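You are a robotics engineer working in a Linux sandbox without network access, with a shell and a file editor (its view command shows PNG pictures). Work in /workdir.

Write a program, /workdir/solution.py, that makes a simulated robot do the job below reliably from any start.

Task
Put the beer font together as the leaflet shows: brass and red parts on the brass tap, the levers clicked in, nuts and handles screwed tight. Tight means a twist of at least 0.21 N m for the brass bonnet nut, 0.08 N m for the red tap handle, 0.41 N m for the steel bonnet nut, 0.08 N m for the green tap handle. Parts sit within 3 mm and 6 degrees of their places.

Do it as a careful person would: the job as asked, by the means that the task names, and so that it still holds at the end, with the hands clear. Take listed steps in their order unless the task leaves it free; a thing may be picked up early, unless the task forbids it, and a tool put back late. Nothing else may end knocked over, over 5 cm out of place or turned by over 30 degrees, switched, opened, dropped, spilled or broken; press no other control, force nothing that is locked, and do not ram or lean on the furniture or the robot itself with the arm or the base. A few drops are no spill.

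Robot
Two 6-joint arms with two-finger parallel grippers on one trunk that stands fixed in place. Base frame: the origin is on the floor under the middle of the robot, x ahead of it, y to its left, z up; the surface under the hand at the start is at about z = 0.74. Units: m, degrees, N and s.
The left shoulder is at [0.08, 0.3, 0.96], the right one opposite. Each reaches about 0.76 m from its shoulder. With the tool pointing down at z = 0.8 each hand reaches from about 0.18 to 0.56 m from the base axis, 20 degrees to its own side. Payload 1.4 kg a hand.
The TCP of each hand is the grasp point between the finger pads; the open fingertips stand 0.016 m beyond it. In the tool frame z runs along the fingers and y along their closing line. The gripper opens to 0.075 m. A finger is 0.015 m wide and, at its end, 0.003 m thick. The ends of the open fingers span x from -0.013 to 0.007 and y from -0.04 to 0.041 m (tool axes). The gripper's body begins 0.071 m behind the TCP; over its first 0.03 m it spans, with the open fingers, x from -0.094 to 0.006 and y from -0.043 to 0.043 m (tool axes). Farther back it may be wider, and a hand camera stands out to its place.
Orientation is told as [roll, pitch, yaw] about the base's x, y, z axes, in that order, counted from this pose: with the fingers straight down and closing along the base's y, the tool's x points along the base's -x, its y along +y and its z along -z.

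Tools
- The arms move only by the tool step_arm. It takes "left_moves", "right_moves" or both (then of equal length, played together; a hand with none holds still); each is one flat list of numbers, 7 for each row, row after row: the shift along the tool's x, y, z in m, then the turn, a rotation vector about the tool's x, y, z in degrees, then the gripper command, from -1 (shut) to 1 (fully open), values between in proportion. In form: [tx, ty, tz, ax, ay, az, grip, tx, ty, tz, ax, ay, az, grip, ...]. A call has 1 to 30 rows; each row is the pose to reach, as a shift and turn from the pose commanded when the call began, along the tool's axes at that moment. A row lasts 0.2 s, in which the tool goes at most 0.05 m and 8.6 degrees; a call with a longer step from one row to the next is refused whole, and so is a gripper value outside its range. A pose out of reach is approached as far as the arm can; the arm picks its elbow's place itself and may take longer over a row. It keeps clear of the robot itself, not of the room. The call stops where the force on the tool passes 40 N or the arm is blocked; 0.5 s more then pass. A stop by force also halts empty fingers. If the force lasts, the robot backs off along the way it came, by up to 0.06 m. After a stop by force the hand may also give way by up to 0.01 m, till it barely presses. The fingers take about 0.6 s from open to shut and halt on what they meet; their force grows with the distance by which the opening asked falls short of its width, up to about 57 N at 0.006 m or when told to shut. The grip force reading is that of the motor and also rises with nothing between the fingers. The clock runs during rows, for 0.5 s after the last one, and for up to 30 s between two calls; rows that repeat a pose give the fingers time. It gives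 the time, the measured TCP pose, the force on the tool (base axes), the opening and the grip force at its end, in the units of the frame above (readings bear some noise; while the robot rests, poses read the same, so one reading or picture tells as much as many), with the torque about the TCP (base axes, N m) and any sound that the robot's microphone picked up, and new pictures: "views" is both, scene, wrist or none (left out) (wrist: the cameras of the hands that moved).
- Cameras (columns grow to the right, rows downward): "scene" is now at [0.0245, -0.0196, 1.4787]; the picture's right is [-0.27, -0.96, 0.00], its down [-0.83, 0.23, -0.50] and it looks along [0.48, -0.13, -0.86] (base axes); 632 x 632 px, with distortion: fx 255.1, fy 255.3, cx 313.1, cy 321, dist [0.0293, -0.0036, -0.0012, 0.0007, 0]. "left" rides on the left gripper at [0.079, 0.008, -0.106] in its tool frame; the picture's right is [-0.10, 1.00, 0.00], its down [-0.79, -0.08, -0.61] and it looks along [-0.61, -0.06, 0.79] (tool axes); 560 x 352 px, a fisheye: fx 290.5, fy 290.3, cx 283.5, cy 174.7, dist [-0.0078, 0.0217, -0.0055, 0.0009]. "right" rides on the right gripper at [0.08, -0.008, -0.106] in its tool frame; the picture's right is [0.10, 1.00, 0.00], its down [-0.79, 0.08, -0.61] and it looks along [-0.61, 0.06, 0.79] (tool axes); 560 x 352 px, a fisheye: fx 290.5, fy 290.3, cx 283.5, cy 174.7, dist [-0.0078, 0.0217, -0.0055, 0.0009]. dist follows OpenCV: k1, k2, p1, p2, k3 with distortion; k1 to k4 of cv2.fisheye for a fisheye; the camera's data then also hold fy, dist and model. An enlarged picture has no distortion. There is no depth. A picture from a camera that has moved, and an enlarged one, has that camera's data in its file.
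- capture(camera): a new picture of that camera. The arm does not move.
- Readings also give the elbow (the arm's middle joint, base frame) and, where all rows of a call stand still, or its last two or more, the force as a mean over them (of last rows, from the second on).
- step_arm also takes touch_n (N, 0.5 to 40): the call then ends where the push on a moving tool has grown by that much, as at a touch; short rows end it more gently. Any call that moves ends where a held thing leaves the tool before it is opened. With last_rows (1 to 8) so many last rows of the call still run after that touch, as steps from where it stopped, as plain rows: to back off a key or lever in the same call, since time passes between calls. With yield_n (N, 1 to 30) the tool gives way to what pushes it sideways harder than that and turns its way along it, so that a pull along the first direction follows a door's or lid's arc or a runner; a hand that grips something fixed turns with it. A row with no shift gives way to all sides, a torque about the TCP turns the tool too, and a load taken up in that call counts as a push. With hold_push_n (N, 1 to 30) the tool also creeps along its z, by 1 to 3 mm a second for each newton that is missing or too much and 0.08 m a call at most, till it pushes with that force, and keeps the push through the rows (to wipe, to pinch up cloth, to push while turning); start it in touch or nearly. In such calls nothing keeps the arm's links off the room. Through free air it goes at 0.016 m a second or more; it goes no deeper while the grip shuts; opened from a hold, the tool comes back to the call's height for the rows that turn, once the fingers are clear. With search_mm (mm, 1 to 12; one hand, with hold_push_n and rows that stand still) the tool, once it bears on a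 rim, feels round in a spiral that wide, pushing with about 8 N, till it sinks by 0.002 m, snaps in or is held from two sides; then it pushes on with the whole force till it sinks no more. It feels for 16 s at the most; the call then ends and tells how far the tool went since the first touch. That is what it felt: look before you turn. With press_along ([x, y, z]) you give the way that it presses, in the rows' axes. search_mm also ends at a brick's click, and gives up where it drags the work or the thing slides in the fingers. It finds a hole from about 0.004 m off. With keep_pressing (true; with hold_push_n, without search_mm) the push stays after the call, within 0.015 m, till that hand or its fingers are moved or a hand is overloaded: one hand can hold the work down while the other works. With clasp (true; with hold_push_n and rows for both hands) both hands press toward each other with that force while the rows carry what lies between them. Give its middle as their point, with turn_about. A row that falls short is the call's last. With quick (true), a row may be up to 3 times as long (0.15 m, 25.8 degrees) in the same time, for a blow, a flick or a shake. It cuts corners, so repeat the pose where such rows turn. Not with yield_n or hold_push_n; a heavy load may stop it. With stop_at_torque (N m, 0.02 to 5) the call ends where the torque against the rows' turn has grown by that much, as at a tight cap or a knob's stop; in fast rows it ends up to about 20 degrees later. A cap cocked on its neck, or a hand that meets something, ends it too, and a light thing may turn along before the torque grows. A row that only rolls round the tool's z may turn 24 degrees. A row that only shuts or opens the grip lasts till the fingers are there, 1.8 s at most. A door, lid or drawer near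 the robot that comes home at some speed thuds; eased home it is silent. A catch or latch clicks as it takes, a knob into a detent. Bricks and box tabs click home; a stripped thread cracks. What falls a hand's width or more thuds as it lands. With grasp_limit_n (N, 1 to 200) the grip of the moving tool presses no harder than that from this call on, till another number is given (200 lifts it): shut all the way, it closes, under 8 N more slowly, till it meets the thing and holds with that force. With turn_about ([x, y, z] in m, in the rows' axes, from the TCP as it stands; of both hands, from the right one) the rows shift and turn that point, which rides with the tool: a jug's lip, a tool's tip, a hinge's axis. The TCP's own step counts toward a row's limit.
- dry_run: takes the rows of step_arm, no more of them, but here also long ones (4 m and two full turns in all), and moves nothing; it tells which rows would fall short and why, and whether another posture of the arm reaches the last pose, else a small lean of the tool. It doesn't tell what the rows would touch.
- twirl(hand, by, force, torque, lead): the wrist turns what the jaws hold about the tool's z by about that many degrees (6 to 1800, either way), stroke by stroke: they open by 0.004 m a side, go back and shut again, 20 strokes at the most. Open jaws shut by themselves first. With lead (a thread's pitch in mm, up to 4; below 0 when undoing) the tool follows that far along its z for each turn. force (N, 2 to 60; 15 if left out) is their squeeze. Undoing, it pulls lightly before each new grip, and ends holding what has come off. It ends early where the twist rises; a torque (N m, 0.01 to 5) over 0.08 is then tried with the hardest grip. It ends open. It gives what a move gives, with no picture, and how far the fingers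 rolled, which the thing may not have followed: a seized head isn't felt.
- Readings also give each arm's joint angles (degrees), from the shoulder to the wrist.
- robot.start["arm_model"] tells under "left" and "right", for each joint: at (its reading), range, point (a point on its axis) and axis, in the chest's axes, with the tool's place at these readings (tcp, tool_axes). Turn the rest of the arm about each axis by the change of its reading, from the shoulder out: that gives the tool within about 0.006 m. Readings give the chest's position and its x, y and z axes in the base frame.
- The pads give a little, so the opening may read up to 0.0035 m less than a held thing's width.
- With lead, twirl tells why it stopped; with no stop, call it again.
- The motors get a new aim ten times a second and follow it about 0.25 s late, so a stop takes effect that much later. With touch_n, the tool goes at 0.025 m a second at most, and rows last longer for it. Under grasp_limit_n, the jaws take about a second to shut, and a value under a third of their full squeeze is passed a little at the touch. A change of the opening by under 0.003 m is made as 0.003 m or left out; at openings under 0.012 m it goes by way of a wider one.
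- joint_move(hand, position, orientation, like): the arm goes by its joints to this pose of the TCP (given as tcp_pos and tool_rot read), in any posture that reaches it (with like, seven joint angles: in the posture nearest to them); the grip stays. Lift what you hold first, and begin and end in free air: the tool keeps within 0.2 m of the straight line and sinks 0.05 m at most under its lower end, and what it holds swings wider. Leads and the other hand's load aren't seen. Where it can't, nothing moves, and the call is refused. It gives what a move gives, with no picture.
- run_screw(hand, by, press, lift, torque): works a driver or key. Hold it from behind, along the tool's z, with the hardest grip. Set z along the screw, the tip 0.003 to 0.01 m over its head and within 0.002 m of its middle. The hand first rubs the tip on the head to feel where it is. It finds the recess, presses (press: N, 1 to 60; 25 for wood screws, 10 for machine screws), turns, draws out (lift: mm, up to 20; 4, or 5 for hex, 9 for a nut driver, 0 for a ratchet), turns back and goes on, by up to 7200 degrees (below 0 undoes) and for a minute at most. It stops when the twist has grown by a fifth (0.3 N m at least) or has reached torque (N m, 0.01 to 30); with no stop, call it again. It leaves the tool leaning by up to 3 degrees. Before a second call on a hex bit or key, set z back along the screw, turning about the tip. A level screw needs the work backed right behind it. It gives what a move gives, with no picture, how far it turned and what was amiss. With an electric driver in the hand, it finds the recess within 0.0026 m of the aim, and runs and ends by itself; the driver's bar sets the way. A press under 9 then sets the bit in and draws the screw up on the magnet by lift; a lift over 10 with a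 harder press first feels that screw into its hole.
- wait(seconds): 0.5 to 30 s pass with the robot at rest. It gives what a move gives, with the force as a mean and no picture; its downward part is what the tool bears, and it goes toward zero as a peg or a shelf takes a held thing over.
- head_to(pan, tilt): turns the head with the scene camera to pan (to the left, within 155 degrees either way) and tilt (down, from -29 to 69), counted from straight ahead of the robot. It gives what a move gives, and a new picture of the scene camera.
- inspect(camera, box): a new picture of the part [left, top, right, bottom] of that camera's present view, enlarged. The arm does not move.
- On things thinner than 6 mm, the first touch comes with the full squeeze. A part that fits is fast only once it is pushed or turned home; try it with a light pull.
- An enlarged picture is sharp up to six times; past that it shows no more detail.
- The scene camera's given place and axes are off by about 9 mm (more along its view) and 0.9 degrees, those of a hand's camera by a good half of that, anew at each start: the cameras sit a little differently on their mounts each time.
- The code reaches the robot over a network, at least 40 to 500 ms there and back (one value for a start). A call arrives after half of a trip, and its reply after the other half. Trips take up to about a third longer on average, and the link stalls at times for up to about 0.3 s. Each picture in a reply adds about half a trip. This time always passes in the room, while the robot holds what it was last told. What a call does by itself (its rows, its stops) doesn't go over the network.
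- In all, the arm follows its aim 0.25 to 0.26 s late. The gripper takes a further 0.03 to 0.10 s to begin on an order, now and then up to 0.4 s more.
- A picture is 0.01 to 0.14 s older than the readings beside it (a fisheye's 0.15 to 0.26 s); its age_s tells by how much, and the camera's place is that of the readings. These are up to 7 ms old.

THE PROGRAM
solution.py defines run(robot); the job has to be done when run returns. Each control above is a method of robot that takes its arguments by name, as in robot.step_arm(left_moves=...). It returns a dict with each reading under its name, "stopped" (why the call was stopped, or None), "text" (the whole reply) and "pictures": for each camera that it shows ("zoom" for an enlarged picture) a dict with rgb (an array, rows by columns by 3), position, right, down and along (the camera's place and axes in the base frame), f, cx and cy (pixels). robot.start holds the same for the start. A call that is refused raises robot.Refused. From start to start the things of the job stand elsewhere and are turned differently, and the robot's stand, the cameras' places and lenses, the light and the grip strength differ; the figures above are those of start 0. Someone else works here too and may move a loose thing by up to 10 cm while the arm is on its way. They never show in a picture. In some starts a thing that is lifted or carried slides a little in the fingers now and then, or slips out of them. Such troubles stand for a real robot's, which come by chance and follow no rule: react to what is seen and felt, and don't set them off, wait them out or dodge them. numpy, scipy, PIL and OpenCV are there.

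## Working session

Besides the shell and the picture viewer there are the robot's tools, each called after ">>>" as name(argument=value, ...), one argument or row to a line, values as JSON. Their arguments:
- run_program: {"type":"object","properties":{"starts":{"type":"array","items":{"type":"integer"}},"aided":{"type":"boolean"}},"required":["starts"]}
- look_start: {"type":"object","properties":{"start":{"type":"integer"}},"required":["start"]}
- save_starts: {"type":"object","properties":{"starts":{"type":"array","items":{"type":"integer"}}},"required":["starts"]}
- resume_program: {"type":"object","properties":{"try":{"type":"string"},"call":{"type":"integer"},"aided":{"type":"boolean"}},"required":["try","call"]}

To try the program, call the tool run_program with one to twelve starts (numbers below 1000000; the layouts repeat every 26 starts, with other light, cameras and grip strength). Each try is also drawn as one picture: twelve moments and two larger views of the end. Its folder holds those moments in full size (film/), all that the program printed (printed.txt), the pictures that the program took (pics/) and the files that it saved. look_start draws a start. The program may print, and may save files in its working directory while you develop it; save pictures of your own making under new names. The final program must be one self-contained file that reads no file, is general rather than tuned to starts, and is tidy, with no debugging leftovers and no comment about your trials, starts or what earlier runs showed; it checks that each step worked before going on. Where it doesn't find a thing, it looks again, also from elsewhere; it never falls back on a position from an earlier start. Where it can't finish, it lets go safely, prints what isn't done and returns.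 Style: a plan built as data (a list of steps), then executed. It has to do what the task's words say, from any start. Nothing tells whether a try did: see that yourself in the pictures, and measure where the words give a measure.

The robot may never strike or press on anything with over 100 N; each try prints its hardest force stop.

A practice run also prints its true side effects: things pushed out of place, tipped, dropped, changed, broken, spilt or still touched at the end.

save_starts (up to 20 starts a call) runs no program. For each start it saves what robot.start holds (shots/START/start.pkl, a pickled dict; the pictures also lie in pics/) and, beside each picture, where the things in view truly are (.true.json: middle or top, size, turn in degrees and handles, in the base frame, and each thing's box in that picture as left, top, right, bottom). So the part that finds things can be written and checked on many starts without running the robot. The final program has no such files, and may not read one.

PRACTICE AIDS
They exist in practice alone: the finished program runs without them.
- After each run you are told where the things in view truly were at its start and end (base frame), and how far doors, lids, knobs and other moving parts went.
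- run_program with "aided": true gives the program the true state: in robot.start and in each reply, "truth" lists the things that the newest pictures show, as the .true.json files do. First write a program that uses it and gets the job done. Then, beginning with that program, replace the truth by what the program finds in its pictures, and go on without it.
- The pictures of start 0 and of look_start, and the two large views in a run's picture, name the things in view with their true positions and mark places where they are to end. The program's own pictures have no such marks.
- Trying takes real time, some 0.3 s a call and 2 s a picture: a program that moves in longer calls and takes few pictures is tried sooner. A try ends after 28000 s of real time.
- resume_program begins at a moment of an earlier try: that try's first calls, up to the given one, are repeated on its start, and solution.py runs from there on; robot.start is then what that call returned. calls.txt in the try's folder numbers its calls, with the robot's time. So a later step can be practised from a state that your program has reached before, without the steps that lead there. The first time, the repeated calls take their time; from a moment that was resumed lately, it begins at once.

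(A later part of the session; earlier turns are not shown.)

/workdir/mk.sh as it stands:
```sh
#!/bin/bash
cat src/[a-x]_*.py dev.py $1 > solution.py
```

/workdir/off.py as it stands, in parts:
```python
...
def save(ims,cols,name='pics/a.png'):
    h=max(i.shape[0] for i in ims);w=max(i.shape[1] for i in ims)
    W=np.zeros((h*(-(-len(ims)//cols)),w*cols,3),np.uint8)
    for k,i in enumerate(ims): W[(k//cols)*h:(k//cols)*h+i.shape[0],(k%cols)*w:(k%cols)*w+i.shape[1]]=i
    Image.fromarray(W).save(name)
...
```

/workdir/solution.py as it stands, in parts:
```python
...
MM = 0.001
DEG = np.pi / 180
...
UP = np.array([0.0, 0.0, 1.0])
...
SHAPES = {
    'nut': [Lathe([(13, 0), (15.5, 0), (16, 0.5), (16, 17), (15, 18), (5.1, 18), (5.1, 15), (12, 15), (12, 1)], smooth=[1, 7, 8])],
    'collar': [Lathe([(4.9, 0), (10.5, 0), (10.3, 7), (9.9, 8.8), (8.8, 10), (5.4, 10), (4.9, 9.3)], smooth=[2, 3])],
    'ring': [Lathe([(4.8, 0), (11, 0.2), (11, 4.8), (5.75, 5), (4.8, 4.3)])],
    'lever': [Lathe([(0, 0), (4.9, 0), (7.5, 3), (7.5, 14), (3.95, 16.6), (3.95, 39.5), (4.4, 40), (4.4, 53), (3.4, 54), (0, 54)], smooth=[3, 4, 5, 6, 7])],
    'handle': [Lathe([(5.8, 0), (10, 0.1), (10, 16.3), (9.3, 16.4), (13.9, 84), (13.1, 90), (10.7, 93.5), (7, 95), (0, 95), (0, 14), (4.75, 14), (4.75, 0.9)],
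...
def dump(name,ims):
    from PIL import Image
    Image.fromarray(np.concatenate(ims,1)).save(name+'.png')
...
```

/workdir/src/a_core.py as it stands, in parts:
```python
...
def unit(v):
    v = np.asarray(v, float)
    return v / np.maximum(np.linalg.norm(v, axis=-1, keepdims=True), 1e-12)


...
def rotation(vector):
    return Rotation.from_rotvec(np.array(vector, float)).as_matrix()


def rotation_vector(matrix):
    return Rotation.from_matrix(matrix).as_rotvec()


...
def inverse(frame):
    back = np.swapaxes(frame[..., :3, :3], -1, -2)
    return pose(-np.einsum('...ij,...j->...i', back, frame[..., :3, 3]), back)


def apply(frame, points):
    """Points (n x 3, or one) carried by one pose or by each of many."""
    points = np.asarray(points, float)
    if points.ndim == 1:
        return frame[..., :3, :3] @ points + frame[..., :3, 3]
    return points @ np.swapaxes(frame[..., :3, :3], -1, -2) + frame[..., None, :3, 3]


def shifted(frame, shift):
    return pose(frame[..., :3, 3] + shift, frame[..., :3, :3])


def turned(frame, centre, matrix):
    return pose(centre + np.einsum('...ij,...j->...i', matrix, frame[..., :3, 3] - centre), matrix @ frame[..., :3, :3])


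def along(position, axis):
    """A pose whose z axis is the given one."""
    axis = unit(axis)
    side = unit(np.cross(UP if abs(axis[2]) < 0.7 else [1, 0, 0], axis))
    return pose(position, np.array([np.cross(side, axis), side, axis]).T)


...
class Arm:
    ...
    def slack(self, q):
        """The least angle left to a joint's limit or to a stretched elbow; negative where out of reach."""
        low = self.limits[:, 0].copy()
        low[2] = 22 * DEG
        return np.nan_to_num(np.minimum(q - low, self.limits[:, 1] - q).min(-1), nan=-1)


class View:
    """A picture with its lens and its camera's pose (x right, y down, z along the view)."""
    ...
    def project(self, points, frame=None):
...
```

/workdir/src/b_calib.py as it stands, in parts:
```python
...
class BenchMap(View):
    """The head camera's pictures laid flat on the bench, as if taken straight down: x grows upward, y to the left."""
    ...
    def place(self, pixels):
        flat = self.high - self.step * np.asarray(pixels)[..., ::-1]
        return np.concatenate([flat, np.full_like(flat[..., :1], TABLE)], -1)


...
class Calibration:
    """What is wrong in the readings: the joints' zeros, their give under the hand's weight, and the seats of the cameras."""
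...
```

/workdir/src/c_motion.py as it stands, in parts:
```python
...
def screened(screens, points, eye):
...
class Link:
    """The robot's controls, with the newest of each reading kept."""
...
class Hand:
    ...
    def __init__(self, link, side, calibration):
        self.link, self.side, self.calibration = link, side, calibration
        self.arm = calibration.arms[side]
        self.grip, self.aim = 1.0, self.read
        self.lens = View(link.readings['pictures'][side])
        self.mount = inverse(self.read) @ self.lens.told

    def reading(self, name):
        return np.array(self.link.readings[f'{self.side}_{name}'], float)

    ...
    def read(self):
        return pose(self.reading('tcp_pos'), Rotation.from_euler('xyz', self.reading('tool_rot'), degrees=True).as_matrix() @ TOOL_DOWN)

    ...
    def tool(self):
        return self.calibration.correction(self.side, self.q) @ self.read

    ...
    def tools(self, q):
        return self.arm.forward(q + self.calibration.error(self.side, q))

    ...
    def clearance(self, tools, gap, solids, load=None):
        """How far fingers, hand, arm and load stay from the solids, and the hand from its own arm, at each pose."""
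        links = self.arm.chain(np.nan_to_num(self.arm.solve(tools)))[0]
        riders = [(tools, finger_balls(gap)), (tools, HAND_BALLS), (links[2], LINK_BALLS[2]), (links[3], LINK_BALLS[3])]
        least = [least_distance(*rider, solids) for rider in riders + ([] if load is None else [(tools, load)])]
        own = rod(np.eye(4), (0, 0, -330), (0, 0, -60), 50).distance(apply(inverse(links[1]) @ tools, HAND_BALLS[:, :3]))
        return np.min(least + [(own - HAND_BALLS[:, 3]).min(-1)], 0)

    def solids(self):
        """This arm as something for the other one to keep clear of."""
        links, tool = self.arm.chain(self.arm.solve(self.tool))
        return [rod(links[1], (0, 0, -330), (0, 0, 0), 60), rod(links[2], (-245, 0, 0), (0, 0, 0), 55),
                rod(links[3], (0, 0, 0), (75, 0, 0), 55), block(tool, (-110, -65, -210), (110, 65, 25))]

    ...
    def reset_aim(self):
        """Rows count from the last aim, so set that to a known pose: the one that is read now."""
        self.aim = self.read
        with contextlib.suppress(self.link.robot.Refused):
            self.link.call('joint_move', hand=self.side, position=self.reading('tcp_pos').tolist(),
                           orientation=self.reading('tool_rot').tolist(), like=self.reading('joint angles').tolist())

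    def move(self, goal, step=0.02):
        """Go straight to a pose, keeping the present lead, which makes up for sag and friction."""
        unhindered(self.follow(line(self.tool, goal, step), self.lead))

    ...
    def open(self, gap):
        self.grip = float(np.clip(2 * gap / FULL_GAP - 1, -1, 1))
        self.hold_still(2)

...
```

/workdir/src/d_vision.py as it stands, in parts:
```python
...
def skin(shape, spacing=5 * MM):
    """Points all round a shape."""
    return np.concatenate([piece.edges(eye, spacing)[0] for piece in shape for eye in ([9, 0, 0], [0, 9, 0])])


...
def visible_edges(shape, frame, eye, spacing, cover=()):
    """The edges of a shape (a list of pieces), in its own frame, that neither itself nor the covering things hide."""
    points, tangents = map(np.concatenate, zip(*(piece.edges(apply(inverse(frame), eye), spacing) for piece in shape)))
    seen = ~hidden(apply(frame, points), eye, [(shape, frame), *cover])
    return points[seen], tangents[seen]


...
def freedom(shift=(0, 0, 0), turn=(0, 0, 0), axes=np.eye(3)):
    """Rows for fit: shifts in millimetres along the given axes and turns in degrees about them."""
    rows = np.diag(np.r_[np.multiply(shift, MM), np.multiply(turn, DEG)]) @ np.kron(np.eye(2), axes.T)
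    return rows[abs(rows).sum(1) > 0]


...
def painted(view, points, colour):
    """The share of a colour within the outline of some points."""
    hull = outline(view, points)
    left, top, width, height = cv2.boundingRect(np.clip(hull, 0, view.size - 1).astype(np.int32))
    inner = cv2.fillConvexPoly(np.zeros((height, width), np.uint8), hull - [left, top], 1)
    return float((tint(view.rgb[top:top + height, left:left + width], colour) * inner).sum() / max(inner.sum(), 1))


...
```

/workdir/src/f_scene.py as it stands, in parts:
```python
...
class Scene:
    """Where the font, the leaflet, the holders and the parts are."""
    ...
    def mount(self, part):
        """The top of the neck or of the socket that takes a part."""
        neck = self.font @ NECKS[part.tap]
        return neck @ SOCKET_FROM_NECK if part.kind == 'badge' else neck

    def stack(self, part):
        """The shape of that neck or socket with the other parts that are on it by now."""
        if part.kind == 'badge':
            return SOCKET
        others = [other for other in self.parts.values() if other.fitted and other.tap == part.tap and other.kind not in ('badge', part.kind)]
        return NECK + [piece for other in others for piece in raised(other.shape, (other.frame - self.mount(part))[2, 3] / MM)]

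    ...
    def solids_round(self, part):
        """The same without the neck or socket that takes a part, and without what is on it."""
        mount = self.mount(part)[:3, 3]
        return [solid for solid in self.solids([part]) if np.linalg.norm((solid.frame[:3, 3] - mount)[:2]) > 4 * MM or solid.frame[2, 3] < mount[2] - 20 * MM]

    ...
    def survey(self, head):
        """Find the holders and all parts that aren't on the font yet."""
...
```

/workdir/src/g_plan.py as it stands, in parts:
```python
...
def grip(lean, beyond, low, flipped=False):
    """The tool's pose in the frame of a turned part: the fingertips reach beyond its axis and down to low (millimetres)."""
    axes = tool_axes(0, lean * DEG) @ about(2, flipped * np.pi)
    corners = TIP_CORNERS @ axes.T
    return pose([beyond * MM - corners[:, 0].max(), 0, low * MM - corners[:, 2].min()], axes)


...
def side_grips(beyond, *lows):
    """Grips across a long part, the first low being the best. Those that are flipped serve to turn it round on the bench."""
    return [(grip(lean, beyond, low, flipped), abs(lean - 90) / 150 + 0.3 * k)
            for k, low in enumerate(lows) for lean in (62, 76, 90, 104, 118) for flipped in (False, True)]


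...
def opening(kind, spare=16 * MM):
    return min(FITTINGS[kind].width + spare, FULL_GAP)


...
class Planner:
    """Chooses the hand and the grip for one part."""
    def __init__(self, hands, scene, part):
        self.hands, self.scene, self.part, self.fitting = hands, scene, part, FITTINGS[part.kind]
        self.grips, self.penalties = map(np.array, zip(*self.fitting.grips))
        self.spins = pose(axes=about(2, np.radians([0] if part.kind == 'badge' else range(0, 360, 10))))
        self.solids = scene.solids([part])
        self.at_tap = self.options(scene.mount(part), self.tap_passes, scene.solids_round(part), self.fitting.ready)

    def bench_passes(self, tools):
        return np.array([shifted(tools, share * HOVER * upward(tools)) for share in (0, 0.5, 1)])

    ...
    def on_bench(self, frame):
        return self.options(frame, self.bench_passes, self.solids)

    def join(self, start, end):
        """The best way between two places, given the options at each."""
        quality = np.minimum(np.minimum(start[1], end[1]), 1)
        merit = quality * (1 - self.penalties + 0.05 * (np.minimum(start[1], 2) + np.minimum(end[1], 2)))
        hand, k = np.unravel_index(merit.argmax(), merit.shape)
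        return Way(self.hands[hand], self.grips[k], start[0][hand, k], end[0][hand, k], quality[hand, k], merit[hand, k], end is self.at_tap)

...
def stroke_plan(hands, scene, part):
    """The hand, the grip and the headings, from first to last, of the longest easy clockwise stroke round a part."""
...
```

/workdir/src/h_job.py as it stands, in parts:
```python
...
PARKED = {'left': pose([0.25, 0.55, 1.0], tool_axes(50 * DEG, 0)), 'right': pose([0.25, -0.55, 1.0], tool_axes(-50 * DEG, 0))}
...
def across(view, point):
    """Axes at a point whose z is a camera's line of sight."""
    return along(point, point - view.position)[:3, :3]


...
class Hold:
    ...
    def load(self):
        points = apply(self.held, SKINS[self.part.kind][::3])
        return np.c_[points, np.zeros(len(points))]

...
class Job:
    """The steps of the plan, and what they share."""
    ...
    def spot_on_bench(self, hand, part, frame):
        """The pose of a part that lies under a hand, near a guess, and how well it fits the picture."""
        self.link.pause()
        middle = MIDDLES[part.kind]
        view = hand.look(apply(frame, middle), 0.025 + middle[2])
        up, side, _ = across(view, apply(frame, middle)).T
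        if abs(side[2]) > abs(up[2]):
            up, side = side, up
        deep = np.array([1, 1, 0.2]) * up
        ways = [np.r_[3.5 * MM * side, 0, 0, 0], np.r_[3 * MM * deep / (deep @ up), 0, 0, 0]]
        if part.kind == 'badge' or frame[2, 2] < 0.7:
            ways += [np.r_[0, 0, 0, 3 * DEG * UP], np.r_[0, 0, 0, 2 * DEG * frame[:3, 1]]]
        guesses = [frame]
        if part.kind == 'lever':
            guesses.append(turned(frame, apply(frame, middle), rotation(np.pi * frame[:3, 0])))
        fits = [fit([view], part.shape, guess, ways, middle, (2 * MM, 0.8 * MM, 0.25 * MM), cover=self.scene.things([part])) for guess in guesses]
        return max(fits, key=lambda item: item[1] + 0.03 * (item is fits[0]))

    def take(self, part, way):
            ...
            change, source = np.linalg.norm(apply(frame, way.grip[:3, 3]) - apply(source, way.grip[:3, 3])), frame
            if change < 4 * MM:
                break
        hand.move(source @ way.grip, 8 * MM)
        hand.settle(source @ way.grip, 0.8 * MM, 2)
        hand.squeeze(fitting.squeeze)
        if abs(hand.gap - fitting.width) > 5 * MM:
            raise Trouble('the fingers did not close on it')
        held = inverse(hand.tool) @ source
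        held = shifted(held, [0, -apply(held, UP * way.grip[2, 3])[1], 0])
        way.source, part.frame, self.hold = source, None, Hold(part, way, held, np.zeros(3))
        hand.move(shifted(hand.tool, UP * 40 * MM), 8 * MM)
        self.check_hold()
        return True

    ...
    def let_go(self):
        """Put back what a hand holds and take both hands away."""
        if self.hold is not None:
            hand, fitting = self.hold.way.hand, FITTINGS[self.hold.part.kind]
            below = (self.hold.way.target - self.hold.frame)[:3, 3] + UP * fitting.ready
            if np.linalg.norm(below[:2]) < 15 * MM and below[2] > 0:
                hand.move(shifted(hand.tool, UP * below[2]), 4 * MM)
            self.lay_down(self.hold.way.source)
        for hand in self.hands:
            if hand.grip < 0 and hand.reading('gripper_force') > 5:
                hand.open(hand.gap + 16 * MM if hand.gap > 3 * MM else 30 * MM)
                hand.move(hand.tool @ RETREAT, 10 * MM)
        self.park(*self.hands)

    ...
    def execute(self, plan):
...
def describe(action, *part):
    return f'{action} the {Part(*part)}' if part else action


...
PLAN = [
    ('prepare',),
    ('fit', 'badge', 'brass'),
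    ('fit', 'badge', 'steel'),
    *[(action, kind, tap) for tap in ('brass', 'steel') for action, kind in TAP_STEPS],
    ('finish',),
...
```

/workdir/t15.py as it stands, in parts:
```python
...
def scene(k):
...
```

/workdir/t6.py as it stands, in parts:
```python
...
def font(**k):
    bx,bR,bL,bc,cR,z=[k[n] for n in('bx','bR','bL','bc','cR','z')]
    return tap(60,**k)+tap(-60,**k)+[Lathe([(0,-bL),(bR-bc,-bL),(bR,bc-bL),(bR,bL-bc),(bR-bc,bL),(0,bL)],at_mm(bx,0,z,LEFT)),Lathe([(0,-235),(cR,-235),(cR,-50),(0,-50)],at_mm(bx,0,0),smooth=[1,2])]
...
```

```bash
cd /workdir; python - <<'E'
def sub(f,a,b):
    s=open(f).read();assert a in s,(f,a[:60]);open(f,'w').write(s.replace(a,b,1))
f='src/h_job.py'
sub(f,'''        up, side, _ = across(view, apply(frame, middle)).T
        if abs(side[2]) > abs(up[2]):
            up, side = side, up
''','''        ray = unit(apply(frame, middle) - view.position)
        side = unit(np.cross(UP, ray))
        up = np.cross(ray, side)
''')
sub(f,'''            guesses.append(turned(frame, apply(frame, middle), rotation(np.pi * frame[:3, 0])))
''','''            guesses += [turned(frame, apply(frame, middle), rotation(np.pi * axis)) for axis in (UP, frame[:3, 0])]
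''')
sub(f,'''        held = inverse(hand.tool) @ source
        held = shifted(held, [0, -apply(held, UP * way.grip[2, 3])[1], 0])
''','''        held = shifted(inverse(way.grip), (inverse(hand.tool) @ source @ way.grip)[:3, 3] * [1, 0, 1])
''')
sub(f,'''            if hand.grip < 0 and hand.reading('gripper_force') > 5:
                hand.open(hand.gap + 16 * MM if hand.gap > 3 * MM else 30 * MM)
                hand.move(hand.tool @ RETREAT, 10 * MM)
''','''            if hand.grip == -1:
                hand.open(hand.gap + 16 * MM)
            if self.scene.font is not None and hand.clearance(hand.tool[None], hand.gap, self.scene.solids())[0] < 15 * MM:
                hand.move(hand.tool @ RETREAT, 10 * MM)
''')
sub('src/c_motion.py','''        self.mount = inverse(self.read) @ self.lens.told
''','''        self.mount = inverse(self.read) @ self.lens.told
        self.reset_aim()
''')
E
cp dev.py dev_old.py
cat > dev.py <<'E'

# ---- dev helpers
import pickle,sys,time,os
from PIL import Image
np.set_printoptions(precision=1,suppress=True,linewidth=220)
LOG=[];BASE=[0];OUT=[];SHOTS=[]
_print=print
def note(*a):
    OUT.append(' '.join(['[%d]'%(BASE[0]+len(LOG))]+[str(x) for x in a]))
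def print(*a,**k): note(*a);_print(OUT[-1][:170])
_call=Link.call
def _logged(self,control,**a):
    r=_call(self,control,**a)
    d={k:v for k,v in r.items() if k not in('pictures','arm_model')}
    d['call']=control;d['args']=a;LOG.append(d)
    odd=[l for l in r['text'].split('\n') if l.startswith(('heard','stopped','the ')) or 'out of reach' in l]
    if odd: note('  !!',control,' | '.join(odd)[:200])
    return r
Link.call=_logged
def draw2(v,items,size=330):
    im=(255*(v.rgb/255.)**0.75).astype(np.uint8)
    for (shape,frame),c in zip(items,((0,255,255),(255,0,255),(255,255,0))):
        p,t=visible_edges(shape,frame,v.position,2*MM);p=apply(frame,p);p=p[~screened(v.screens,p,v.position)]
        for u in v.project(p): cv2.circle(im,tuple(int(x) for x in np.round(np.clip(u,-9,9999)*16)),18,c,-1,cv2.LINE_AA,4)
    if v.frame[2,1]>0: im=im[::-1,::-1]
    return cv2.resize(im,(size,size),interpolation=cv2.INTER_AREA)
_fit=fit
def fit(views,shape,frame,ways,centre=(0,0,0),*a,**k):
    t=time.process_time();P,s=_fit(views,shape,frame,ways,centre,*a,**k);who=sys._getframe(1)
    if who.f_code.co_name.startswith('<'): who=who.f_back
    who=who.f_code.co_name
    if who not in('lying_loose','find_holders','on_holders','find_font'):
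        note('    fit',who,'%.2f'%s,'d',(apply(P,centre)-apply(frame,centre))*1000,'r',rotation_vector(P[:3,:3]@frame[:3,:3].T)/DEG,'%.1fs'%(time.process_time()-t))
        if who not in('register','look_at_hold'):
            for v in views:
                im=draw2(v,[(shape,P)]+list(k.get('cover',()))[:1]*(who!='spot_on_bench'));cv2.putText(im,'%d %s %.2f'%(BASE[0]+len(LOG),who,s),(3,12),0,0.42,(255,255,0),1,cv2.LINE_AA);SHOTS.append((BASE[0]+len(LOG),cv2.imencode('.jpg',im[...,::-1])[1]))
    return P,s
NAMES={'badge':'beer badge','lever':'tap lever','ring':'bearing ring','nut':'bonnet nut','collar':'collar','handle':'tap handle'}
def true_of(job,part,near=None):
    c=[t for t in job.link.readings.get('truth',[]) if t['name']==f'{part.colour} {NAMES[part.kind]}']
    if near is not None: c.sort(key=lambda t:np.linalg.norm(np.array(t['centre'])-near))
    return c[0] if c else None
def tt(job,part,near=None):
    t=true_of(job,part,near);return t and 'true %s yaw %s tilt %s'%(t['centre'],t['yaw'],t['tilt'])
def hl(T): return 'head %.0f lean %.0f side %.0f'%(np.degrees(np.arctan2(-T[0,1],T[1,1])),np.degrees(np.arccos(-T[2,2])),np.degrees(np.arcsin(T[2,1])))
def hook(cls,name,after):
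    f=getattr(cls,name)
    def g(self,*a,**k):
        r=f(self,*a,**k);after(self,r,*a,**k);return r
    setattr(cls,name,g)
def _way(p,w): note('  way',p.part,w.hand.side,'tap' if w.to_tap else 'REGRASP','q %.2f m %.2f'%(w.quality,w.merit),'at',p.part.middle*1000,'take',hl(w.source@w.grip),'leave',hl(w.target@w.grip))
hook(Planner,'way',_way)
def _obs(j,seen,*a):
    h=j.hold.way.hand;rel=j.hold.frame[:3,3]-j.hold.way.target[:3,3]
    note('  seen',rel*1000,'tilt',j.hold.frame[:2,2]/DEG,'err',j.hold.error*1000,'F',h.reading('contact_force'),'gap %.1f'%(h.gap*1000),tt(j,j.hold.part,j.hold.frame[:3,3]))
hook(Job,'observe',_obs)
hook(Job,'post_spotter',lambda j,r,*a:note('  spotter','head' if r is j.head else hl(r.tool)))
hook(Job,'height_on_tap',lambda j,r,part,eyes,h:note('  on tap %.1f (%.1f) score %.2f'%(r[0]*1000,h*1000,r[1]),tt(j,part,j.scene.mount(part)[:3,3])))
hook(Hand,'squeeze',lambda h,r,f:note('    squeeze',f,'gap %.1f'%(h.gap*1000),'F',h.reading('contact_force'),hl(h.tool)))
hook(Hand,'settle',lambda h,r,goal,*a:note('    settle miss',(h.tool-goal)[:3,3]*1000,'lead',h.lead/DEG))
hook(Calibration,'fit',lambda c,r,*a:note('  calibration rms %.2f'%r,len(c.sights),'head',c.head*np.r_[[1000]*3,[1/DEG]*3]))
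def _follow(h,r,tools,lead=0,**k):
    if k or (np.ndim(lead) and len(tools)==3 and np.allclose(tools[0],tools[2])):
        F,M=h.reading('contact_force'),h.reading('wrist_torque');note('    turn',hl(h.tool),'F',F,'Mz %.2f'%M[2],'miss',(h.tool-tools[-1])[:3,3]*1000,(r or '')[:50])
hook(Hand,'follow',_follow)
def _survey(sc,r,head):
    T={}
    for d in LOG[-12:]:
        for t in d.get('truth',[]): T[t['name'],t['centre'][1]>sc.font[1,3] and 'ring' in t['name']]=t
    o=[]
    for p in sc.parts.values():
        if p.fitted: continue
        c=[t for t in T.values() if t['name']==f'{p.colour} {NAMES[p.kind]}']
        if p.frame is None: o.append(f'{p}: NONE');continue
        e=min([p.middle-t['centre'] for t in c],key=np.linalg.norm,default=None)
        o.append(f'{p.tap[0]}{p.kind[:3]} '+('?' if e is None else str(np.round(e*1000).astype(int))))
    note('  survey font',sc.font[:3,3]*1000,len(sc.holders),' '.join(o))
hook(Scene,'survey',_survey)
def save_state(job,k):
    sc=job.scene;b=sc.bench
    pickle.dump(dict(n=BASE[0]+len(LOG),k=k,cal=(job.calibration.head,job.calibration.flex,job.calibration.zeros,job.calibration.seats),font=sc.font,leaflet=sc.leaflet,holders=sc.holders,
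        parts={key:(p.frame,p.fitted) for key,p in sc.parts.items()},hands=[(h.grip,h.aim,h.mount) for h in job.hands],told=job.head.lens.told,readings={k:v for k,v in job.link.readings.items() if k not in('pictures',)}),open(f'state{k}.pkl','wb'))
    if k==1: save_fixed(job)
def save_fixed(job):
    b=job.scene.bench;f=b.fields;b.fields={};pickle.dump(dict(bench={k:(v.astype(np.uint8) if k in('rgb','seen') else v) for k,v in b.__dict__.items() if k!='points'},head=job.head.lens.__dict__|dict(fields={}),lenses=[h.lens.__dict__|dict(fields={}) for h in job.hands],arms={s:a.__dict__ for s,a in job.calibration.arms.items()}),open('fixed.pkl','wb'));b.fields=f
def make(cls,d):
    o=object.__new__(cls);o.__dict__.update(d);return o
def load_state(robot,run,k,fixed=None):
    S=pickle.load(open(f'/workdir/runs/{run}/state{k}.pkl','rb'));X=pickle.load(open(f'/workdir/runs/{fixed or run}/fixed.pkl','rb'));BASE[0]=S['n']
    link=make(Link,dict(robot=robot,readings={**S['readings'],**(robot.start if robot else {})},sounds=[]));cal=Calibration({s:make(Arm,d) for s,d in X['arms'].items()});cal.head,cal.flex,cal.zeros,cal.seats=S['cal']
    hands=[make(Hand,dict(link=link,side=s,calibration=cal,arm=cal.arms[s],grip=g,aim=a,mount=m,lens=make(View,l))) for s,(g,a,m),l in zip(PARKED,S['hands'],X['lenses'])]
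    sc=Scene();sc.font,sc.leaflet,sc.holders=S['font'],S['leaflet'],S['holders'];b=sc.bench=make(BenchMap,X['bench']);b.points=b.place(np.stack(np.meshgrid(*map(np.arange,b.size)),-1))
    for key,(f,fitted) in S['parts'].items(): sc.parts[key].frame,sc.parts[key].fitted=f,fitted
    job=make(Job,dict(link=link,calibration=cal,hands=hands,scene=sc,head=make(Head,dict(link=link,calibration=cal,lens=make(View,X['head']))),hold=None,calibrated=True))
    return job
def _step(name):
    f=getattr(Job,name)
    def g(self,*a):
        k=PLAN.index((name,*a));note('STEP',k,describe(name,*a),'clock',self.link.readings['clock'],'cpu %.0f'%time.process_time())
        r=f(self,*a);save_state(self,k+1);flush();return r
    setattr(Job,name,g)
for _n in('prepare','fit','screw','finish'): _step(_n)
def flush():
    open('notes.txt','w').write('\n'.join(OUT)+'\n');pickle.dump(SHOTS,open('shots.pkl','wb'))
def run(robot):
    try: main(robot)
    except Exception:
        import traceback;note(traceback.format_exc());_print(traceback.format_exc()[-600:])
    finally: note('END clock',LOG and LOG[-1].get('clock'),'cpu %.0f'%time.process_time());flush();pickle.dump(LOG,open('log.pkl','wb'))
E
cat > e9.py <<'E'
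def main(robot):
    global ATTEMPTS
    ATTEMPTS=1
    Job(robot).execute(PLAN[:1])
E
cat > sh.py <<'E'
import pickle,sys,cv2,numpy as np
run=sys.argv[1];lo,hi=(int(sys.argv[2]),int(sys.argv[3])) if len(sys.argv)>2 else (0,10**9);size=int(sys.argv[4]) if len(sys.argv)>4 else 250
ims=[cv2.resize(cv2.imdecode(j,1),(size,size),interpolation=cv2.INTER_AREA) for n,j in pickle.load(open(f'runs/{run}/shots.pkl','rb')) if lo<=n<=hi][:24]
c=min(len(ims),1500//size);W=np.zeros((size*-(-len(ims)//c),size*c,3),np.uint8)
for k,i in enumerate(ims): W[k//c*size:k//c*size+size,k%c*size:k%c*size+size]=i
cv2.imwrite('pics/a.png',W)
E
./mk.sh e9.py; python -c "import solution"; pip list 2>/dev/null | grep -i -E "flake|lint"
```

```text
(no output)
```

>>> run_program(
  starts=[0,1],
  aided=true,
)

```text
start 0: the program ran to its end; ended at 1 s after 1 calls; force stops 0; side effects: none; picture: runs/028_start0/film.png
truly, at the start (base frame, m): white bearing ring middle [0.328, 0.184, 0.767], turned 79.0 degrees; brass collar middle [0.313, 0.025, 0.745], turned 40.0 degrees; red beer badge middle [0.432, 0.171, 0.797], turned -86.0 degrees; white bearing ring middle [0.42, -0.368, 0.767], turned 93.0 degrees; steel collar middle [0.272, -0.469, 0.745], turned -36.0 degrees; green beer badge middle [0.509, -0.449, 0.797], turned -93.0 degrees; brass tap lever middle [0.538, 0.062, 0.746], turned 10.0 degrees; brass bonnet nut middle [0.346, 0.3, 0.749], turned -43.0 degrees; red tap handle middle [0.535, 0.22, 0.752], turned 13.0 degrees; steel tap lever middle [0.326, -0.475, 0.746], turned -112.0 degrees; steel bonnet nut middle [0.305, -0.027, 0.749], turned -13.0 degrees; green tap handle middle [0.355, -0.199, 0.752], turned -176.0 degrees; steel parts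 holder middle [0.42, -0.373, 0.757], turned -87.0 degrees; red badge holder middle [0.43, 0.2, 0.755], turned -86.0 degrees; brass parts holder middle [0.327, 0.179, 0.757], turned -101.0 degrees; green badge holder middle [0.511, -0.419, 0.755], turned -93.0 degrees
truly, at the end (base frame, m): white bearing ring middle [0.328, 0.184, 0.767], turned 79.0 degrees; brass collar middle [0.313, 0.025, 0.745], turned 40.0 degrees; red beer badge middle [0.432, 0.171, 0.797], turned -86.0 degrees; white bearing ring middle [0.42, -0.368, 0.767], turned 93.0 degrees; steel collar middle [0.272, -0.469, 0.745], turned -36.0 degrees; green beer badge middle [0.509, -0.449, 0.797], turned -93.0 degrees; brass tap lever middle [0.538, 0.062, 0.746], turned 10.0 degrees; brass bonnet nut middle [0.346, 0.3, 0.749], turned -43.0 degrees; red tap handle middle [0.535, 0.22, 0.752], turned 13.0 degrees; steel tap lever middle [0.326, -0.475, 0.746], turned -112.0 degrees; steel bonnet nut middle [0.305, -0.027, 0.749], turned -13.0 degrees; green tap handle middle [0.355, -0.199, 0.752], turned -176.0 degrees; steel parts holder middle [0.42, -0.373, 0.757], turned -87.0 degrees; red badge holder middle [0.43, 0.2, 0.755], turned -86.0 degrees; brass parts holder middle [0.327, 0.179, 0.757], turned -101.0 degrees; green badge holder middle [0.511, -0.419, 0.755], turned -93.0 degrees
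Traceback (most recent call last):
  File "solution.py", line 2052, in run
    try: main(robot)
         ~~~~^^^^^^^
  File "solution.py", line 2059, in main
    Job(robot).execute(PLAN[:1])
    ~~~^^^^^^^
  File "solution.py", line 1495, in __init__
    self.hands = [Hand(self.link, side, self.calibration) for side in PARKED]
                  ~~~~^^^^^^^^^^^^^^^^^^^^^^^^^^^^^^^^^^^
  File "solution.py", line 500, in __init__
    self.lens = View(link.readings['pictures'][side])
                     ~~~~~~~~~~~~~~~~~~~~~~~~~^^^^^^
KeyError: 'right'

start 1: the program ran to its end; ended at 1 s after 1 calls; force stops 0; side effects: none; picture: runs/028_start1/film.png
truly, at the start (base frame, m): white bearing ring middle [0.39, 0.185, 0.767], turned 90.0 degrees; brass collar middle [0.409, 0.293, 0.745], turned 42.0 degrees; red beer badge middle [0.612, 0.101, 0.797], turned -109.0 degrees; white bearing ring middle [0.449, -0.424, 0.767], turned 88.0 degrees; steel collar middle [0.341, -0.492, 0.745], turned 50.0 degrees; green beer badge middle [0.537, -0.492, 0.797], turned -96.0 degrees; brass tap lever middle [0.337, 0.189, 0.746], turned 100.0 degrees; brass bonnet nut middle [0.356, 0.042, 0.749], turned 167.0 degrees; red tap handle middle [0.569, 0.267, 0.752], turned -168.0 degrees; steel tap lever middle [0.338, -0.343, 0.746], turned -163.0 degrees; steel bonnet nut middle [0.491, -0.308, 0.749], turned 99.0 degrees; green tap handle middle [0.445, -0.274, 0.752], turned 99.0 degrees; brass parts holder middle [0.39, 0.18, 0.757], turned -90.0 degrees; steel parts holder middle [0.449, -0.429, 0.757], turned -92.0 degrees; green badge holder middle [0.54, -0.462, 0.755], turned -96.0 degrees; leaflet middle [0.674, -0.435, 0.888], turned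 -90.0 degrees
truly, at the end (base frame, m): white bearing ring middle [0.39, 0.185, 0.767], turned 90.0 degrees; brass collar middle [0.409, 0.293, 0.745], turned 42.0 degrees; red beer badge middle [0.612, 0.101, 0.797], turned -109.0 degrees; white bearing ring middle [0.449, -0.424, 0.767], turned 88.0 degrees; steel collar middle [0.341, -0.492, 0.745], turned 50.0 degrees; green beer badge middle [0.537, -0.492, 0.797], turned -96.0 degrees; brass tap lever middle [0.337, 0.189, 0.746], turned 100.0 degrees; brass bonnet nut middle [0.356, 0.042, 0.749], turned 167.0 degrees; red tap handle middle [0.569, 0.267, 0.752], turned -168.0 degrees; steel tap lever middle [0.338, -0.343, 0.746], turned -163.0 degrees; steel bonnet nut middle [0.491, -0.308, 0.749], turned 99.0 degrees; green tap handle middle [0.445, -0.274, 0.752], turned 99.0 degrees; brass parts holder middle [0.39, 0.18, 0.757], turned -90.0 degrees; steel parts holder middle [0.449, -0.429, 0.757], turned -92.0 degrees; green badge holder middle [0.54, -0.462, 0.755], turned -96.0 degrees; leaflet middle [0.674, -0.435, 0.888], turned -90.0 degrees
Traceback (most recent call last):
  File "solution.py", line 2052, in run
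    try: main(robot)
         ~~~~^^^^^^^
  File "solution.py", line 2059, in main
    Job(robot).execute(PLAN[:1])
    ~~~^^^^^^^
  File "solution.py", line 1495, in __init__
    self.hands = [Hand(self.link, side, self.calibration) for side in PARKED]
                  ~~~~^^^^^^^^^^^^^^^^^^^^^^^^^^^^^^^^^^^
  File "solution.py", line 500, in __init__
    self.lens = View(link.readings['pictures'][side])
                     ~~~~~~~~~~~~~~~~~~~~~~~~~^^^^^^
KeyError: 'right'
```

```bash
cd /workdir; sed -i "s/self.lens = View(link.readings\['pictures'\]\[side\])/self.lens = View(link.robot.start['pictures'][side])/" src/c_motion.py; ./mk.sh e9.py; wc -l src/*.py | tail -9; sed -n 1,3p solution.py
```

```text
  258 src/a_core.py
  128 src/b_calib.py
  314 src/c_motion.py
  240 src/d_vision.py
   44 src/e_models.py
  242 src/f_scene.py
  227 src/g_plan.py
  493 src/h_job.py
 1946 total
"""Assemble a two-tap beer font with two arms.

The robot maps the bench with its head camera, calibrates both arms against that map, and then works
```

>>> run_program(
  starts=[0],
  aided=true,
)

```text
start 0: the program ran to its end; ended at 116 s after 91 calls; force stops 0; side effects: none; picture: runs/029_start0/film.png
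truly, at the start (base frame, m): white bearing ring middle [0.328, 0.184, 0.767], turned 79.0 degrees; brass collar middle [0.313, 0.025, 0.745], turned 40.0 degrees; red beer badge middle [0.432, 0.171, 0.797], turned -86.0 degrees; white bearing ring middle [0.42, -0.368, 0.767], turned 93.0 degrees; steel collar middle [0.272, -0.469, 0.745], turned -36.0 degrees; green beer badge middle [0.509, -0.449, 0.797], turned -93.0 degrees; brass tap lever middle [0.538, 0.062, 0.746], turned 10.0 degrees; brass bonnet nut middle [0.346, 0.3, 0.749], turned -43.0 degrees; red tap handle middle [0.535, 0.22, 0.752], turned 13.0 degrees; steel tap lever middle [0.326, -0.475, 0.746], turned -112.0 degrees; steel bonnet nut middle [0.305, -0.027, 0.749], turned -13.0 degrees; green tap handle middle [0.355, -0.199, 0.752], turned -176.0 degrees; steel parts holder middle [0.42, -0.373, 0.757], turned -87.0 degrees; red badge holder middle [0.43, 0.2, 0.755], turned -86.0 degrees; brass parts holder middle [0.327, 0.179, 0.757], turned -101.0 degrees; green badge holder middle [0.511, -0.419, 0.755], turned -93.0 degrees
truly, at the end (base frame, m): white bearing ring middle [0.328, 0.184, 0.767], turned 79.0 degrees; brass collar middle [0.313, 0.025, 0.745], turned 40.0 degrees; red beer badge middle [0.432, 0.171, 0.797], turned -86.0 degrees; white bearing ring middle [0.42, -0.368, 0.767], turned 93.0 degrees; steel collar middle [0.272, -0.469, 0.745], turned -36.0 degrees; green beer badge middle [0.509, -0.449, 0.797], turned -93.0 degrees; brass tap lever middle [0.538, 0.062, 0.746], turned 10.0 degrees; brass bonnet nut middle [0.346, 0.3, 0.749], turned -43.0 degrees; red tap handle middle [0.535, 0.22, 0.752], turned 13.0 degrees; steel tap lever middle [0.326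, -0.475, 0.746], turned -112.0 degrees; steel bonnet nut middle [0.305, -0.027, 0.749], turned -13.0 degrees; green tap handle middle [0.355, -0.199, 0.752], turned -176.0 degrees; folded teal t-shirt middle [0.207, 0.601, 0.79], turned -90.0 degrees; brush strip middle [0.294, -0.712, 0.826], turned -90.0 degrees; folded teal t-shirt middle [0.206, 0.596, 0.77], turned -89.0 degrees; folded teal t-shirt middle [0.211, 0.602, 0.75], turned -91.0 degrees
[91] The beer font is put together.
```

```bash
cd /workdir; cat runs/029_start0/notes.txt; ls runs/029_start0; tail -3 runs/029_start0/calls.txt | cut -c1-150
```

```text
[2] STEP 0 prepare clock 1.6 cpu 0
[77]   calibration rms 0.26 18 head [-6.1 -0.7 -6.6 -0.4 -0.2 -0.7]
[91]   survey font [485.4 -83.2 741.1] 4 bbad [5 6 0] sbad [13  7  0] blev [6 7 0] slev [14  5  0] brin [3 4 0] srin [12  6  0] bnut [ 2  5 -1] snut [ 7  3 -1] bcol [ 7  4 -1] scol [14  2 -1] bhan [3 8 0] shan [10  5  0]
[91] The beer font is put together.
[91] END clock None cpu 44
calls.txt
film
film.png
fixed.pkl
log.pkl
notes.txt
pics
printed.txt
shots.pkl
solution.py
state1.pkl
89 115.2 s inspect
90 115.3 s inspect
91 115.5 s inspect
```

View /workdir/runs/029_start0/film.png

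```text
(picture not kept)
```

```bash
cd /workdir; cat > off2.py <<'E'
import glob,os
os.environ['OMP_NUM_THREADS']='1'
for _f in sorted(glob.glob('/workdir/src/[a-x]_*.py'))+['/workdir/dev.py']: exec(compile(open(_f).read(),_f,'exec'))
import builtins
print=builtins.print
def note(*a): print(*a)
E
cat > t19.py <<'E'
from off2 import *
def trial(run):
    job=load_state(None,run,1);sc=job.scene
    for action,*a in PLAN[1:-1]:
        part=sc.parts[tuple(a)];t=time.time()
        try:
            if action=='fit':
                w=Planner(job.hands,sc,part).way()
                if not w.to_tap: part.frame=w.target;w=Planner(job.hands,sc,part).way()
                part.frame,part.fitted=shifted(sc.mount(part),UP*FITTINGS[part.kind].seat),True
            else:
                h,g,H=stroke_plan(job.hands,sc,part);print('  screw',part,h.side,hl(g),H[[0,-1]]/DEG)
        except Trouble as e: print('  FAIL',part,e)
        if time.time()-t>2: print('   %.1fs'%(time.time()-t))
for r in sys.argv[1:]: trial(r)
E
python t19.py 029_start0
```

```text
  way red badge right tap q 1.00 m 1.15 at [436.6 177.  797.5] take head 4 lean 63 side -0 leave head 1 lean 60 side 0
  way green badge right tap q 1.00 m 1.20 at [ 521.9 -442.4  797.5] take head 0 lean 50 side -0 leave head 1 lean 50 side 0
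  FAIL brass lever no hand can take it
  way brass tap's ring left tap q 0.86 m 0.79 at [331.1 188.3 767.5] take head -110 lean 40 side 0 leave head -30 lean 40 side 0
  way brass nut left tap q 1.00 m 1.12 at [348.1 304.7 748.1] take head -80 lean 40 side 0 leave head -20 lean 40 side 0
  screw brass nut left head -0 lean 62 side 0 [ 25. -85.]
  way brass collar left tap q 0.69 m 0.77 at [320.   29.2 744.1] take head -130 lean 40 side 0 leave head -40 lean 40 side 0
  way red handle left tap q 0.95 m 0.88 at [538.2 227.7 751.6] take head -48 lean 25 side -0 leave head 80 lean 62 side 0
  screw red handle left head -0 lean 62 side 0 [ 20. -90.]
  way steel lever right tap q 1.00 m 1.15 at [ 339.7 -469.9  745.6] take head -37 lean 3 side 0 leave head 50 lean 90 side 0
  way steel tap's ring right tap q 0.86 m 0.80 at [ 432.4 -362.3  767.5] take head -100 lean 32 side 0 leave head 20 lean 32 side 0
  way steel nut right tap q 1.00 m 1.13 at [311.9 -23.6 748.1] take head -40 lean 32 side 0 leave head -0 lean 32 side 0
  screw steel nut right head -0 lean 62 side 0 [ 75. -35.]
  way steel collar right tap q 0.73 m 0.82 at [ 286.4 -466.6  744.2] take head -130 lean 32 side 0 leave head 20 lean 32 side 0
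  way green handle left tap q 0.69 m 0.67 at [ 364.8 -194.2  751.6] take head -73 lean 17 side 0 leave head -30 lean 104 side 0
  screw green handle right head -0 lean 62 side 0 [ 75. -35.]
```

```bash
cd /workdir; python - <<'E'
def sub(f,a,b):
    s=open(f).read();assert a in s,(f,a[:60]);open(f,'w').write(s.replace(a,b,1))
sub('src/g_plan.py',"""scene.solids_round(part), self.fitting.ready)
""","""scene.solids_round(part), self.fitting.ready)
        self.at_tap[1][:, self.grips[:, 2, 0] > 0] = 0
""")
E
cat > t20.py <<'E'
from off2 import *
job=load_state(None,sys.argv[1],1);sc=job.scene
for t in NECKS: p=sc.parts['badge',t];p.frame,p.fitted=shifted(sc.mount(p),-UP*0.0165),True
part=sc.parts[sys.argv[2],sys.argv[3]];P=Planner(job.hands,sc,part);print(part.middle,part.frame[:3,2]*10)
np.set_printoptions(precision=2,suppress=True,linewidth=200)
F,Q=P.on_bench(part.frame);print(Q);print(P.at_tap[1])
fr=along(part.frame[:3,3],part.frame[:3,2])@P.spins;T=P.bench_passes(fr@P.grips[:,None])
for h in job.hands:
    for g in range(len(P.grips)):
        s=np.argmin(T[0,g,:,2,2]);t=T[:,g,s];sl=h.slack(t)
        if sl.min()>-0.3:
            d=[h.clearance(t,opening(part.kind),[x]).min() for x in P.solids];k=np.argmin(d)
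            print(h.side,g,hl(t[0]),'slack',sl/DEG,'clear',h.clearance(t,opening(part.kind),P.solids)*1000,'free',h.clearance(t,opening(part.kind),[])*1000,k,P.solids[k].frame[:3,3])
E
python t20.py 029_start0 lever brass
```

```text
[0.5 0.1 0.7] [ 4.5 -8.9 -0.9]
[[-4.77 -4.77 -4.77 -1.06 -0.18 -0.75 -0.58 -0.69 -0.02 -0.24]
 [-0.06 -0.11 -0.46 -0.64 -0.61 -0.63 -0.53 -0.04 -0.18 -1.73]]
[[ 2.5   0.    2.5   0.    2.5   0.   -0.58  0.   -2.98  0.  ]
 [ 2.5   0.    2.5   0.    2.5   0.   -0.63  0.   -3.19  0.  ]]
left 8 head -63 lean 23 side 0 slack [35.31 34.24 32.75] clear [-16.52 -16.19 -16.66] free [14.98 30.   30.  ] 2 [ 0.57 -0.08  0.95]
```

```bash
cd /workdir; python - <<'E'
def sub(f,a,b):
    s=open(f).read();assert a in s,(f,a[:60]);open(f,'w').write(s.replace(a,b,1))
sub('src/g_plan.py',"for lean in (62, 76, 90, 104, 118) for flipped","for lean in range(48, 133, 14) for flipped")
E
cat > t21.py <<'E'
from off2 import *
import geo
def tiles(k):
    run=f'010_start{k}';fs=[f for f in sorted(glob.glob(f'runs/{run}/pics/*.png'),key=lambda f:int(f.split('/')[-1].split('_')[0])) if not f.split('/')[-1].startswith('000')]
    log=[d for d in pickle.load(open(f'runs/{run}/log.pkl','rb')) if d['pictures']];LOG[:]=log
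    return [View(geo.load(f)) for f in fs[len(fs)-len(log):]]
def scene(k):
    f=f'pics/scene{k}.pkl'
    if os.path.exists(f): return pickle.load(open(f,'rb'))
    V=tiles(k);sc=Scene();sc.font,sc.leaflet,_,_=pickle.load(open(f'pics/sc{k}.pkl','rb'))
    sc.bench=BenchMap(V[1:9],(0.49,-0.02),(0.29,0.6),0.0008);sc.map_bench=lambda h:None;sc.survey(None);del sc.map_bench;sc.bench.fields={};sc.bench.rgb=sc.bench.rgb.astype(np.uint8);sc.bench.points=sc.bench.points.astype(np.float32)
    pickle.dump(sc,open(f,'wb'));return sc
if __name__=='__main__':
  for k in sys.argv[1:]:
    sc=scene(int(k))
E
(python t21.py 7 8 9 10 11 12 > o1.txt 2>&1 & python t21.py 13 14 15 30 31 32 > o2.txt 2>&1; wait); cat o1.txt o2.txt | cut -c1-330
```

```text
  survey font [566.5 -83.7 735.5] 4 bbad [-16   4   0] sbad [-14  12   0] blev [-14   4   0] slev [-12  10   0] brin [-15   2   0] srin [-12   8   0] bnut [-12   5  -1] snut [-16   4  -1] bcol [-19   4  -1] scol [-14   9  -1] bhan [-19   1   0] shan [-11   5  -3]
  survey font [497.  -89.9 737.3] 4 bbad [-33  -9   0] sbad [-178  276  -54] blev [-35 -10   0] slev [-30   2   0] brin [-31  -5   0] srin [-29   2   0] bnut [-37  -6  -1] snut [-28   1  -1] bcol [-29  -4  -1] scol [-33   8  -1] bhan [-30  -5   0] green handle: NONE
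  survey font [485.4  61.8 744.6] 4 bbad [13  8  0] green badge: NONE blev [10  4 -1] slev [7 0 0] brin [11  8  0] srin [8 1 0] bnut [12  7 -1] snut [ 8  2 -1] bcol [14 11 -1] scol [ 7  2 -1] bhan [11  6  0] shan [9 4 0]
  survey font [ 460.1 -133.4  739.2] 4 bbad [-23   6   0] sbad [-108  204  -54] blev [-23   6   0] slev [-162  212    0] brin [-23   5   0] srin [-19   5   0] bnut [-25   8  -1] snut [-21   8  -1] bcol [-26   7  -1] scol [-20   4  -1] bhan [-22   7   0] shan [ 103 -231    1]
  survey font [539.1 -81.  743.6] 4 bbad [15 19  0] sbad [149 -71 -54] blev [ 8 14  0] slev [ 4 13  0] brin [ 6 19  0] srin [3 5 0] bnut [ 4 10 -1] snut [ 4  3 -1] bcol [13 25 -1] scol [ 5  9 -1] bhan [16 18  0] shan [ 20 -47   0]
  survey font [524.7 -41.1 740.7] 4 bbad [-4 -1  0] sbad [-159  133  -55] blev [-4 -2  0] slev [-1 -3  0] brin [-6 -2  0] srin [-1 -3  0] bnut [-3 -2 -1] snut [-1 -2 -1] bcol [-6  0 -1] scol [-2 -1 -1] bhan [-5 -1  0] shan [ 9 31  0]
  survey font [466.4 -99.2 738.9] 4 bbad [-17 -13   0] sbad [-11 -10   0] blev [-18 -15   0] slev [-10 -11  -1] brin [-17 -14   0] srin [-11 -13   0] bnut [-13 -12  -1] snut [-14 -12  -1] bcol [-19 -13  -1] scol [ -9 -14  -1] bhan [  1 -13  -4] shan [-13 -11  -1]
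  survey font [523.6 -37.  742.1] 4 bbad [-2  7  0] sbad [-86 263 -54] blev [-3  9  0] slev [-6  5  0] brin [-5  6  0] srin [-5  4  0] bnut [-5  5 -1] snut [-5  5 -1] bcol [-5  4 -1] scol [-5  5 -1] bhan [-5 10  0] shan [-6  4 -1]
  survey font [523.3 -95.9 740.3] 4 bbad [-5 -6  0] green badge: NONE blev [-3 -7  1] slev [-6 -8  0] brin [-6 -8  0] srin [-4 -7  0] bnut [-6 -7 -1] snut [-5 -7 -1] bcol [-5 -7 -1] scol [-4 -7 -1] bhan [-6 -7 -1] shan [-5 -7  0]
  survey font [481.4  -3.4 736.2] 4 bbad [-102 -114  -54] sbad [  0 -11   0] blev [  7 -11  -4] slev [  1 -11  -2] brin [  6 -16   0] srin [  1 -10   0] bnut [  5 -17  -1] snut [  3 -11  -1] bcol [  8 -15  -1] scol [  0 -12  -1] bhan [159 109  15] shan [  2 -12   0]
  survey font [ 584.4 -144.7  740.1] 4 bbad [11 -5  0] sbad [ 3 -5  0] blev [17 -3  1] slev [ 7 -2  0] brin [10 -4  0] srin [ 5 -2  0] bnut [ 8 -3 -1] snut [ 8 -3 -1] bcol [11 -4 -1] scol [ 5 -4 -1] bhan [11 -5 -1] shan [ 9 -3 -1]
  survey font [624.9  16.4 741.4] 4 bbad [7 9 0] sbad [-16  12   0] blev [ 7 14  0] slev [-11  12  -3] brin [ 6 14  0] srin [-12  13   0] bnut [ 0 13 -1] snut [-17  14  -1] bcol [ 9 16 -1] scol [-7 13 -1] bhan [ 4 15  0] shan [-11   9   0]
```

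```bash
cd /workdir; cat > t22.py <<'E'
from t21 import *
ims=[]
for k in (8,9,10,11,12,14,15,30):
    sc=scene(k);o=[]
    for kind,H in sc.holders:
        if kind!='badge': continue
        f0=H@ON_HOLDER[kind];f,s=_fit([sc.bench],SHAPES[kind],f0,freedom((1,1,0),(0,2,2)),blurs=(1.5*MM,0.6*MM))
        pts=apply(f,skin(SHAPES[kind][:1]));r,g=painted(sc.bench,pts,'red'),painted(sc.bench,pts,'green')
        c=sc.bench.project(apply(f,MIDDLES[kind])).astype(int);im=np.pad(sc.bench.rgb,((90,90),(90,90),(0,0)))[c[1]:c[1]+180,c[0]:c[0]+180].copy()
        for u in sc.bench.project(pts[::3])-c+90: cv2.circle(im,tuple(int(x) for x in u),0,(0,255,255),-1)
        cv2.putText(im,'%d s%.2f r%.2f g%.2f'%(k,s,r,g),(2,12),0,0.42,(255,255,255),1);ims.append(im)
Image.fromarray(np.concatenate([np.concatenate(ims[i:i+8],1) for i in(0,8)])).save('pics/a.png')
E
python t22.py
```

```text
Traceback (most recent call last):
  File "/workdir/t22.py", line 7, in <module>
    f0=H@ON_HOLDER[kind];f,s=_fit([sc.bench],SHAPES[kind],f0,freedom((1,1,0),(0,2,2)),blurs=(1.5*MM,0.6*MM))
                             ^^^^
NameError: name '_fit' is not defined. Did you mean: 'fit'?
```

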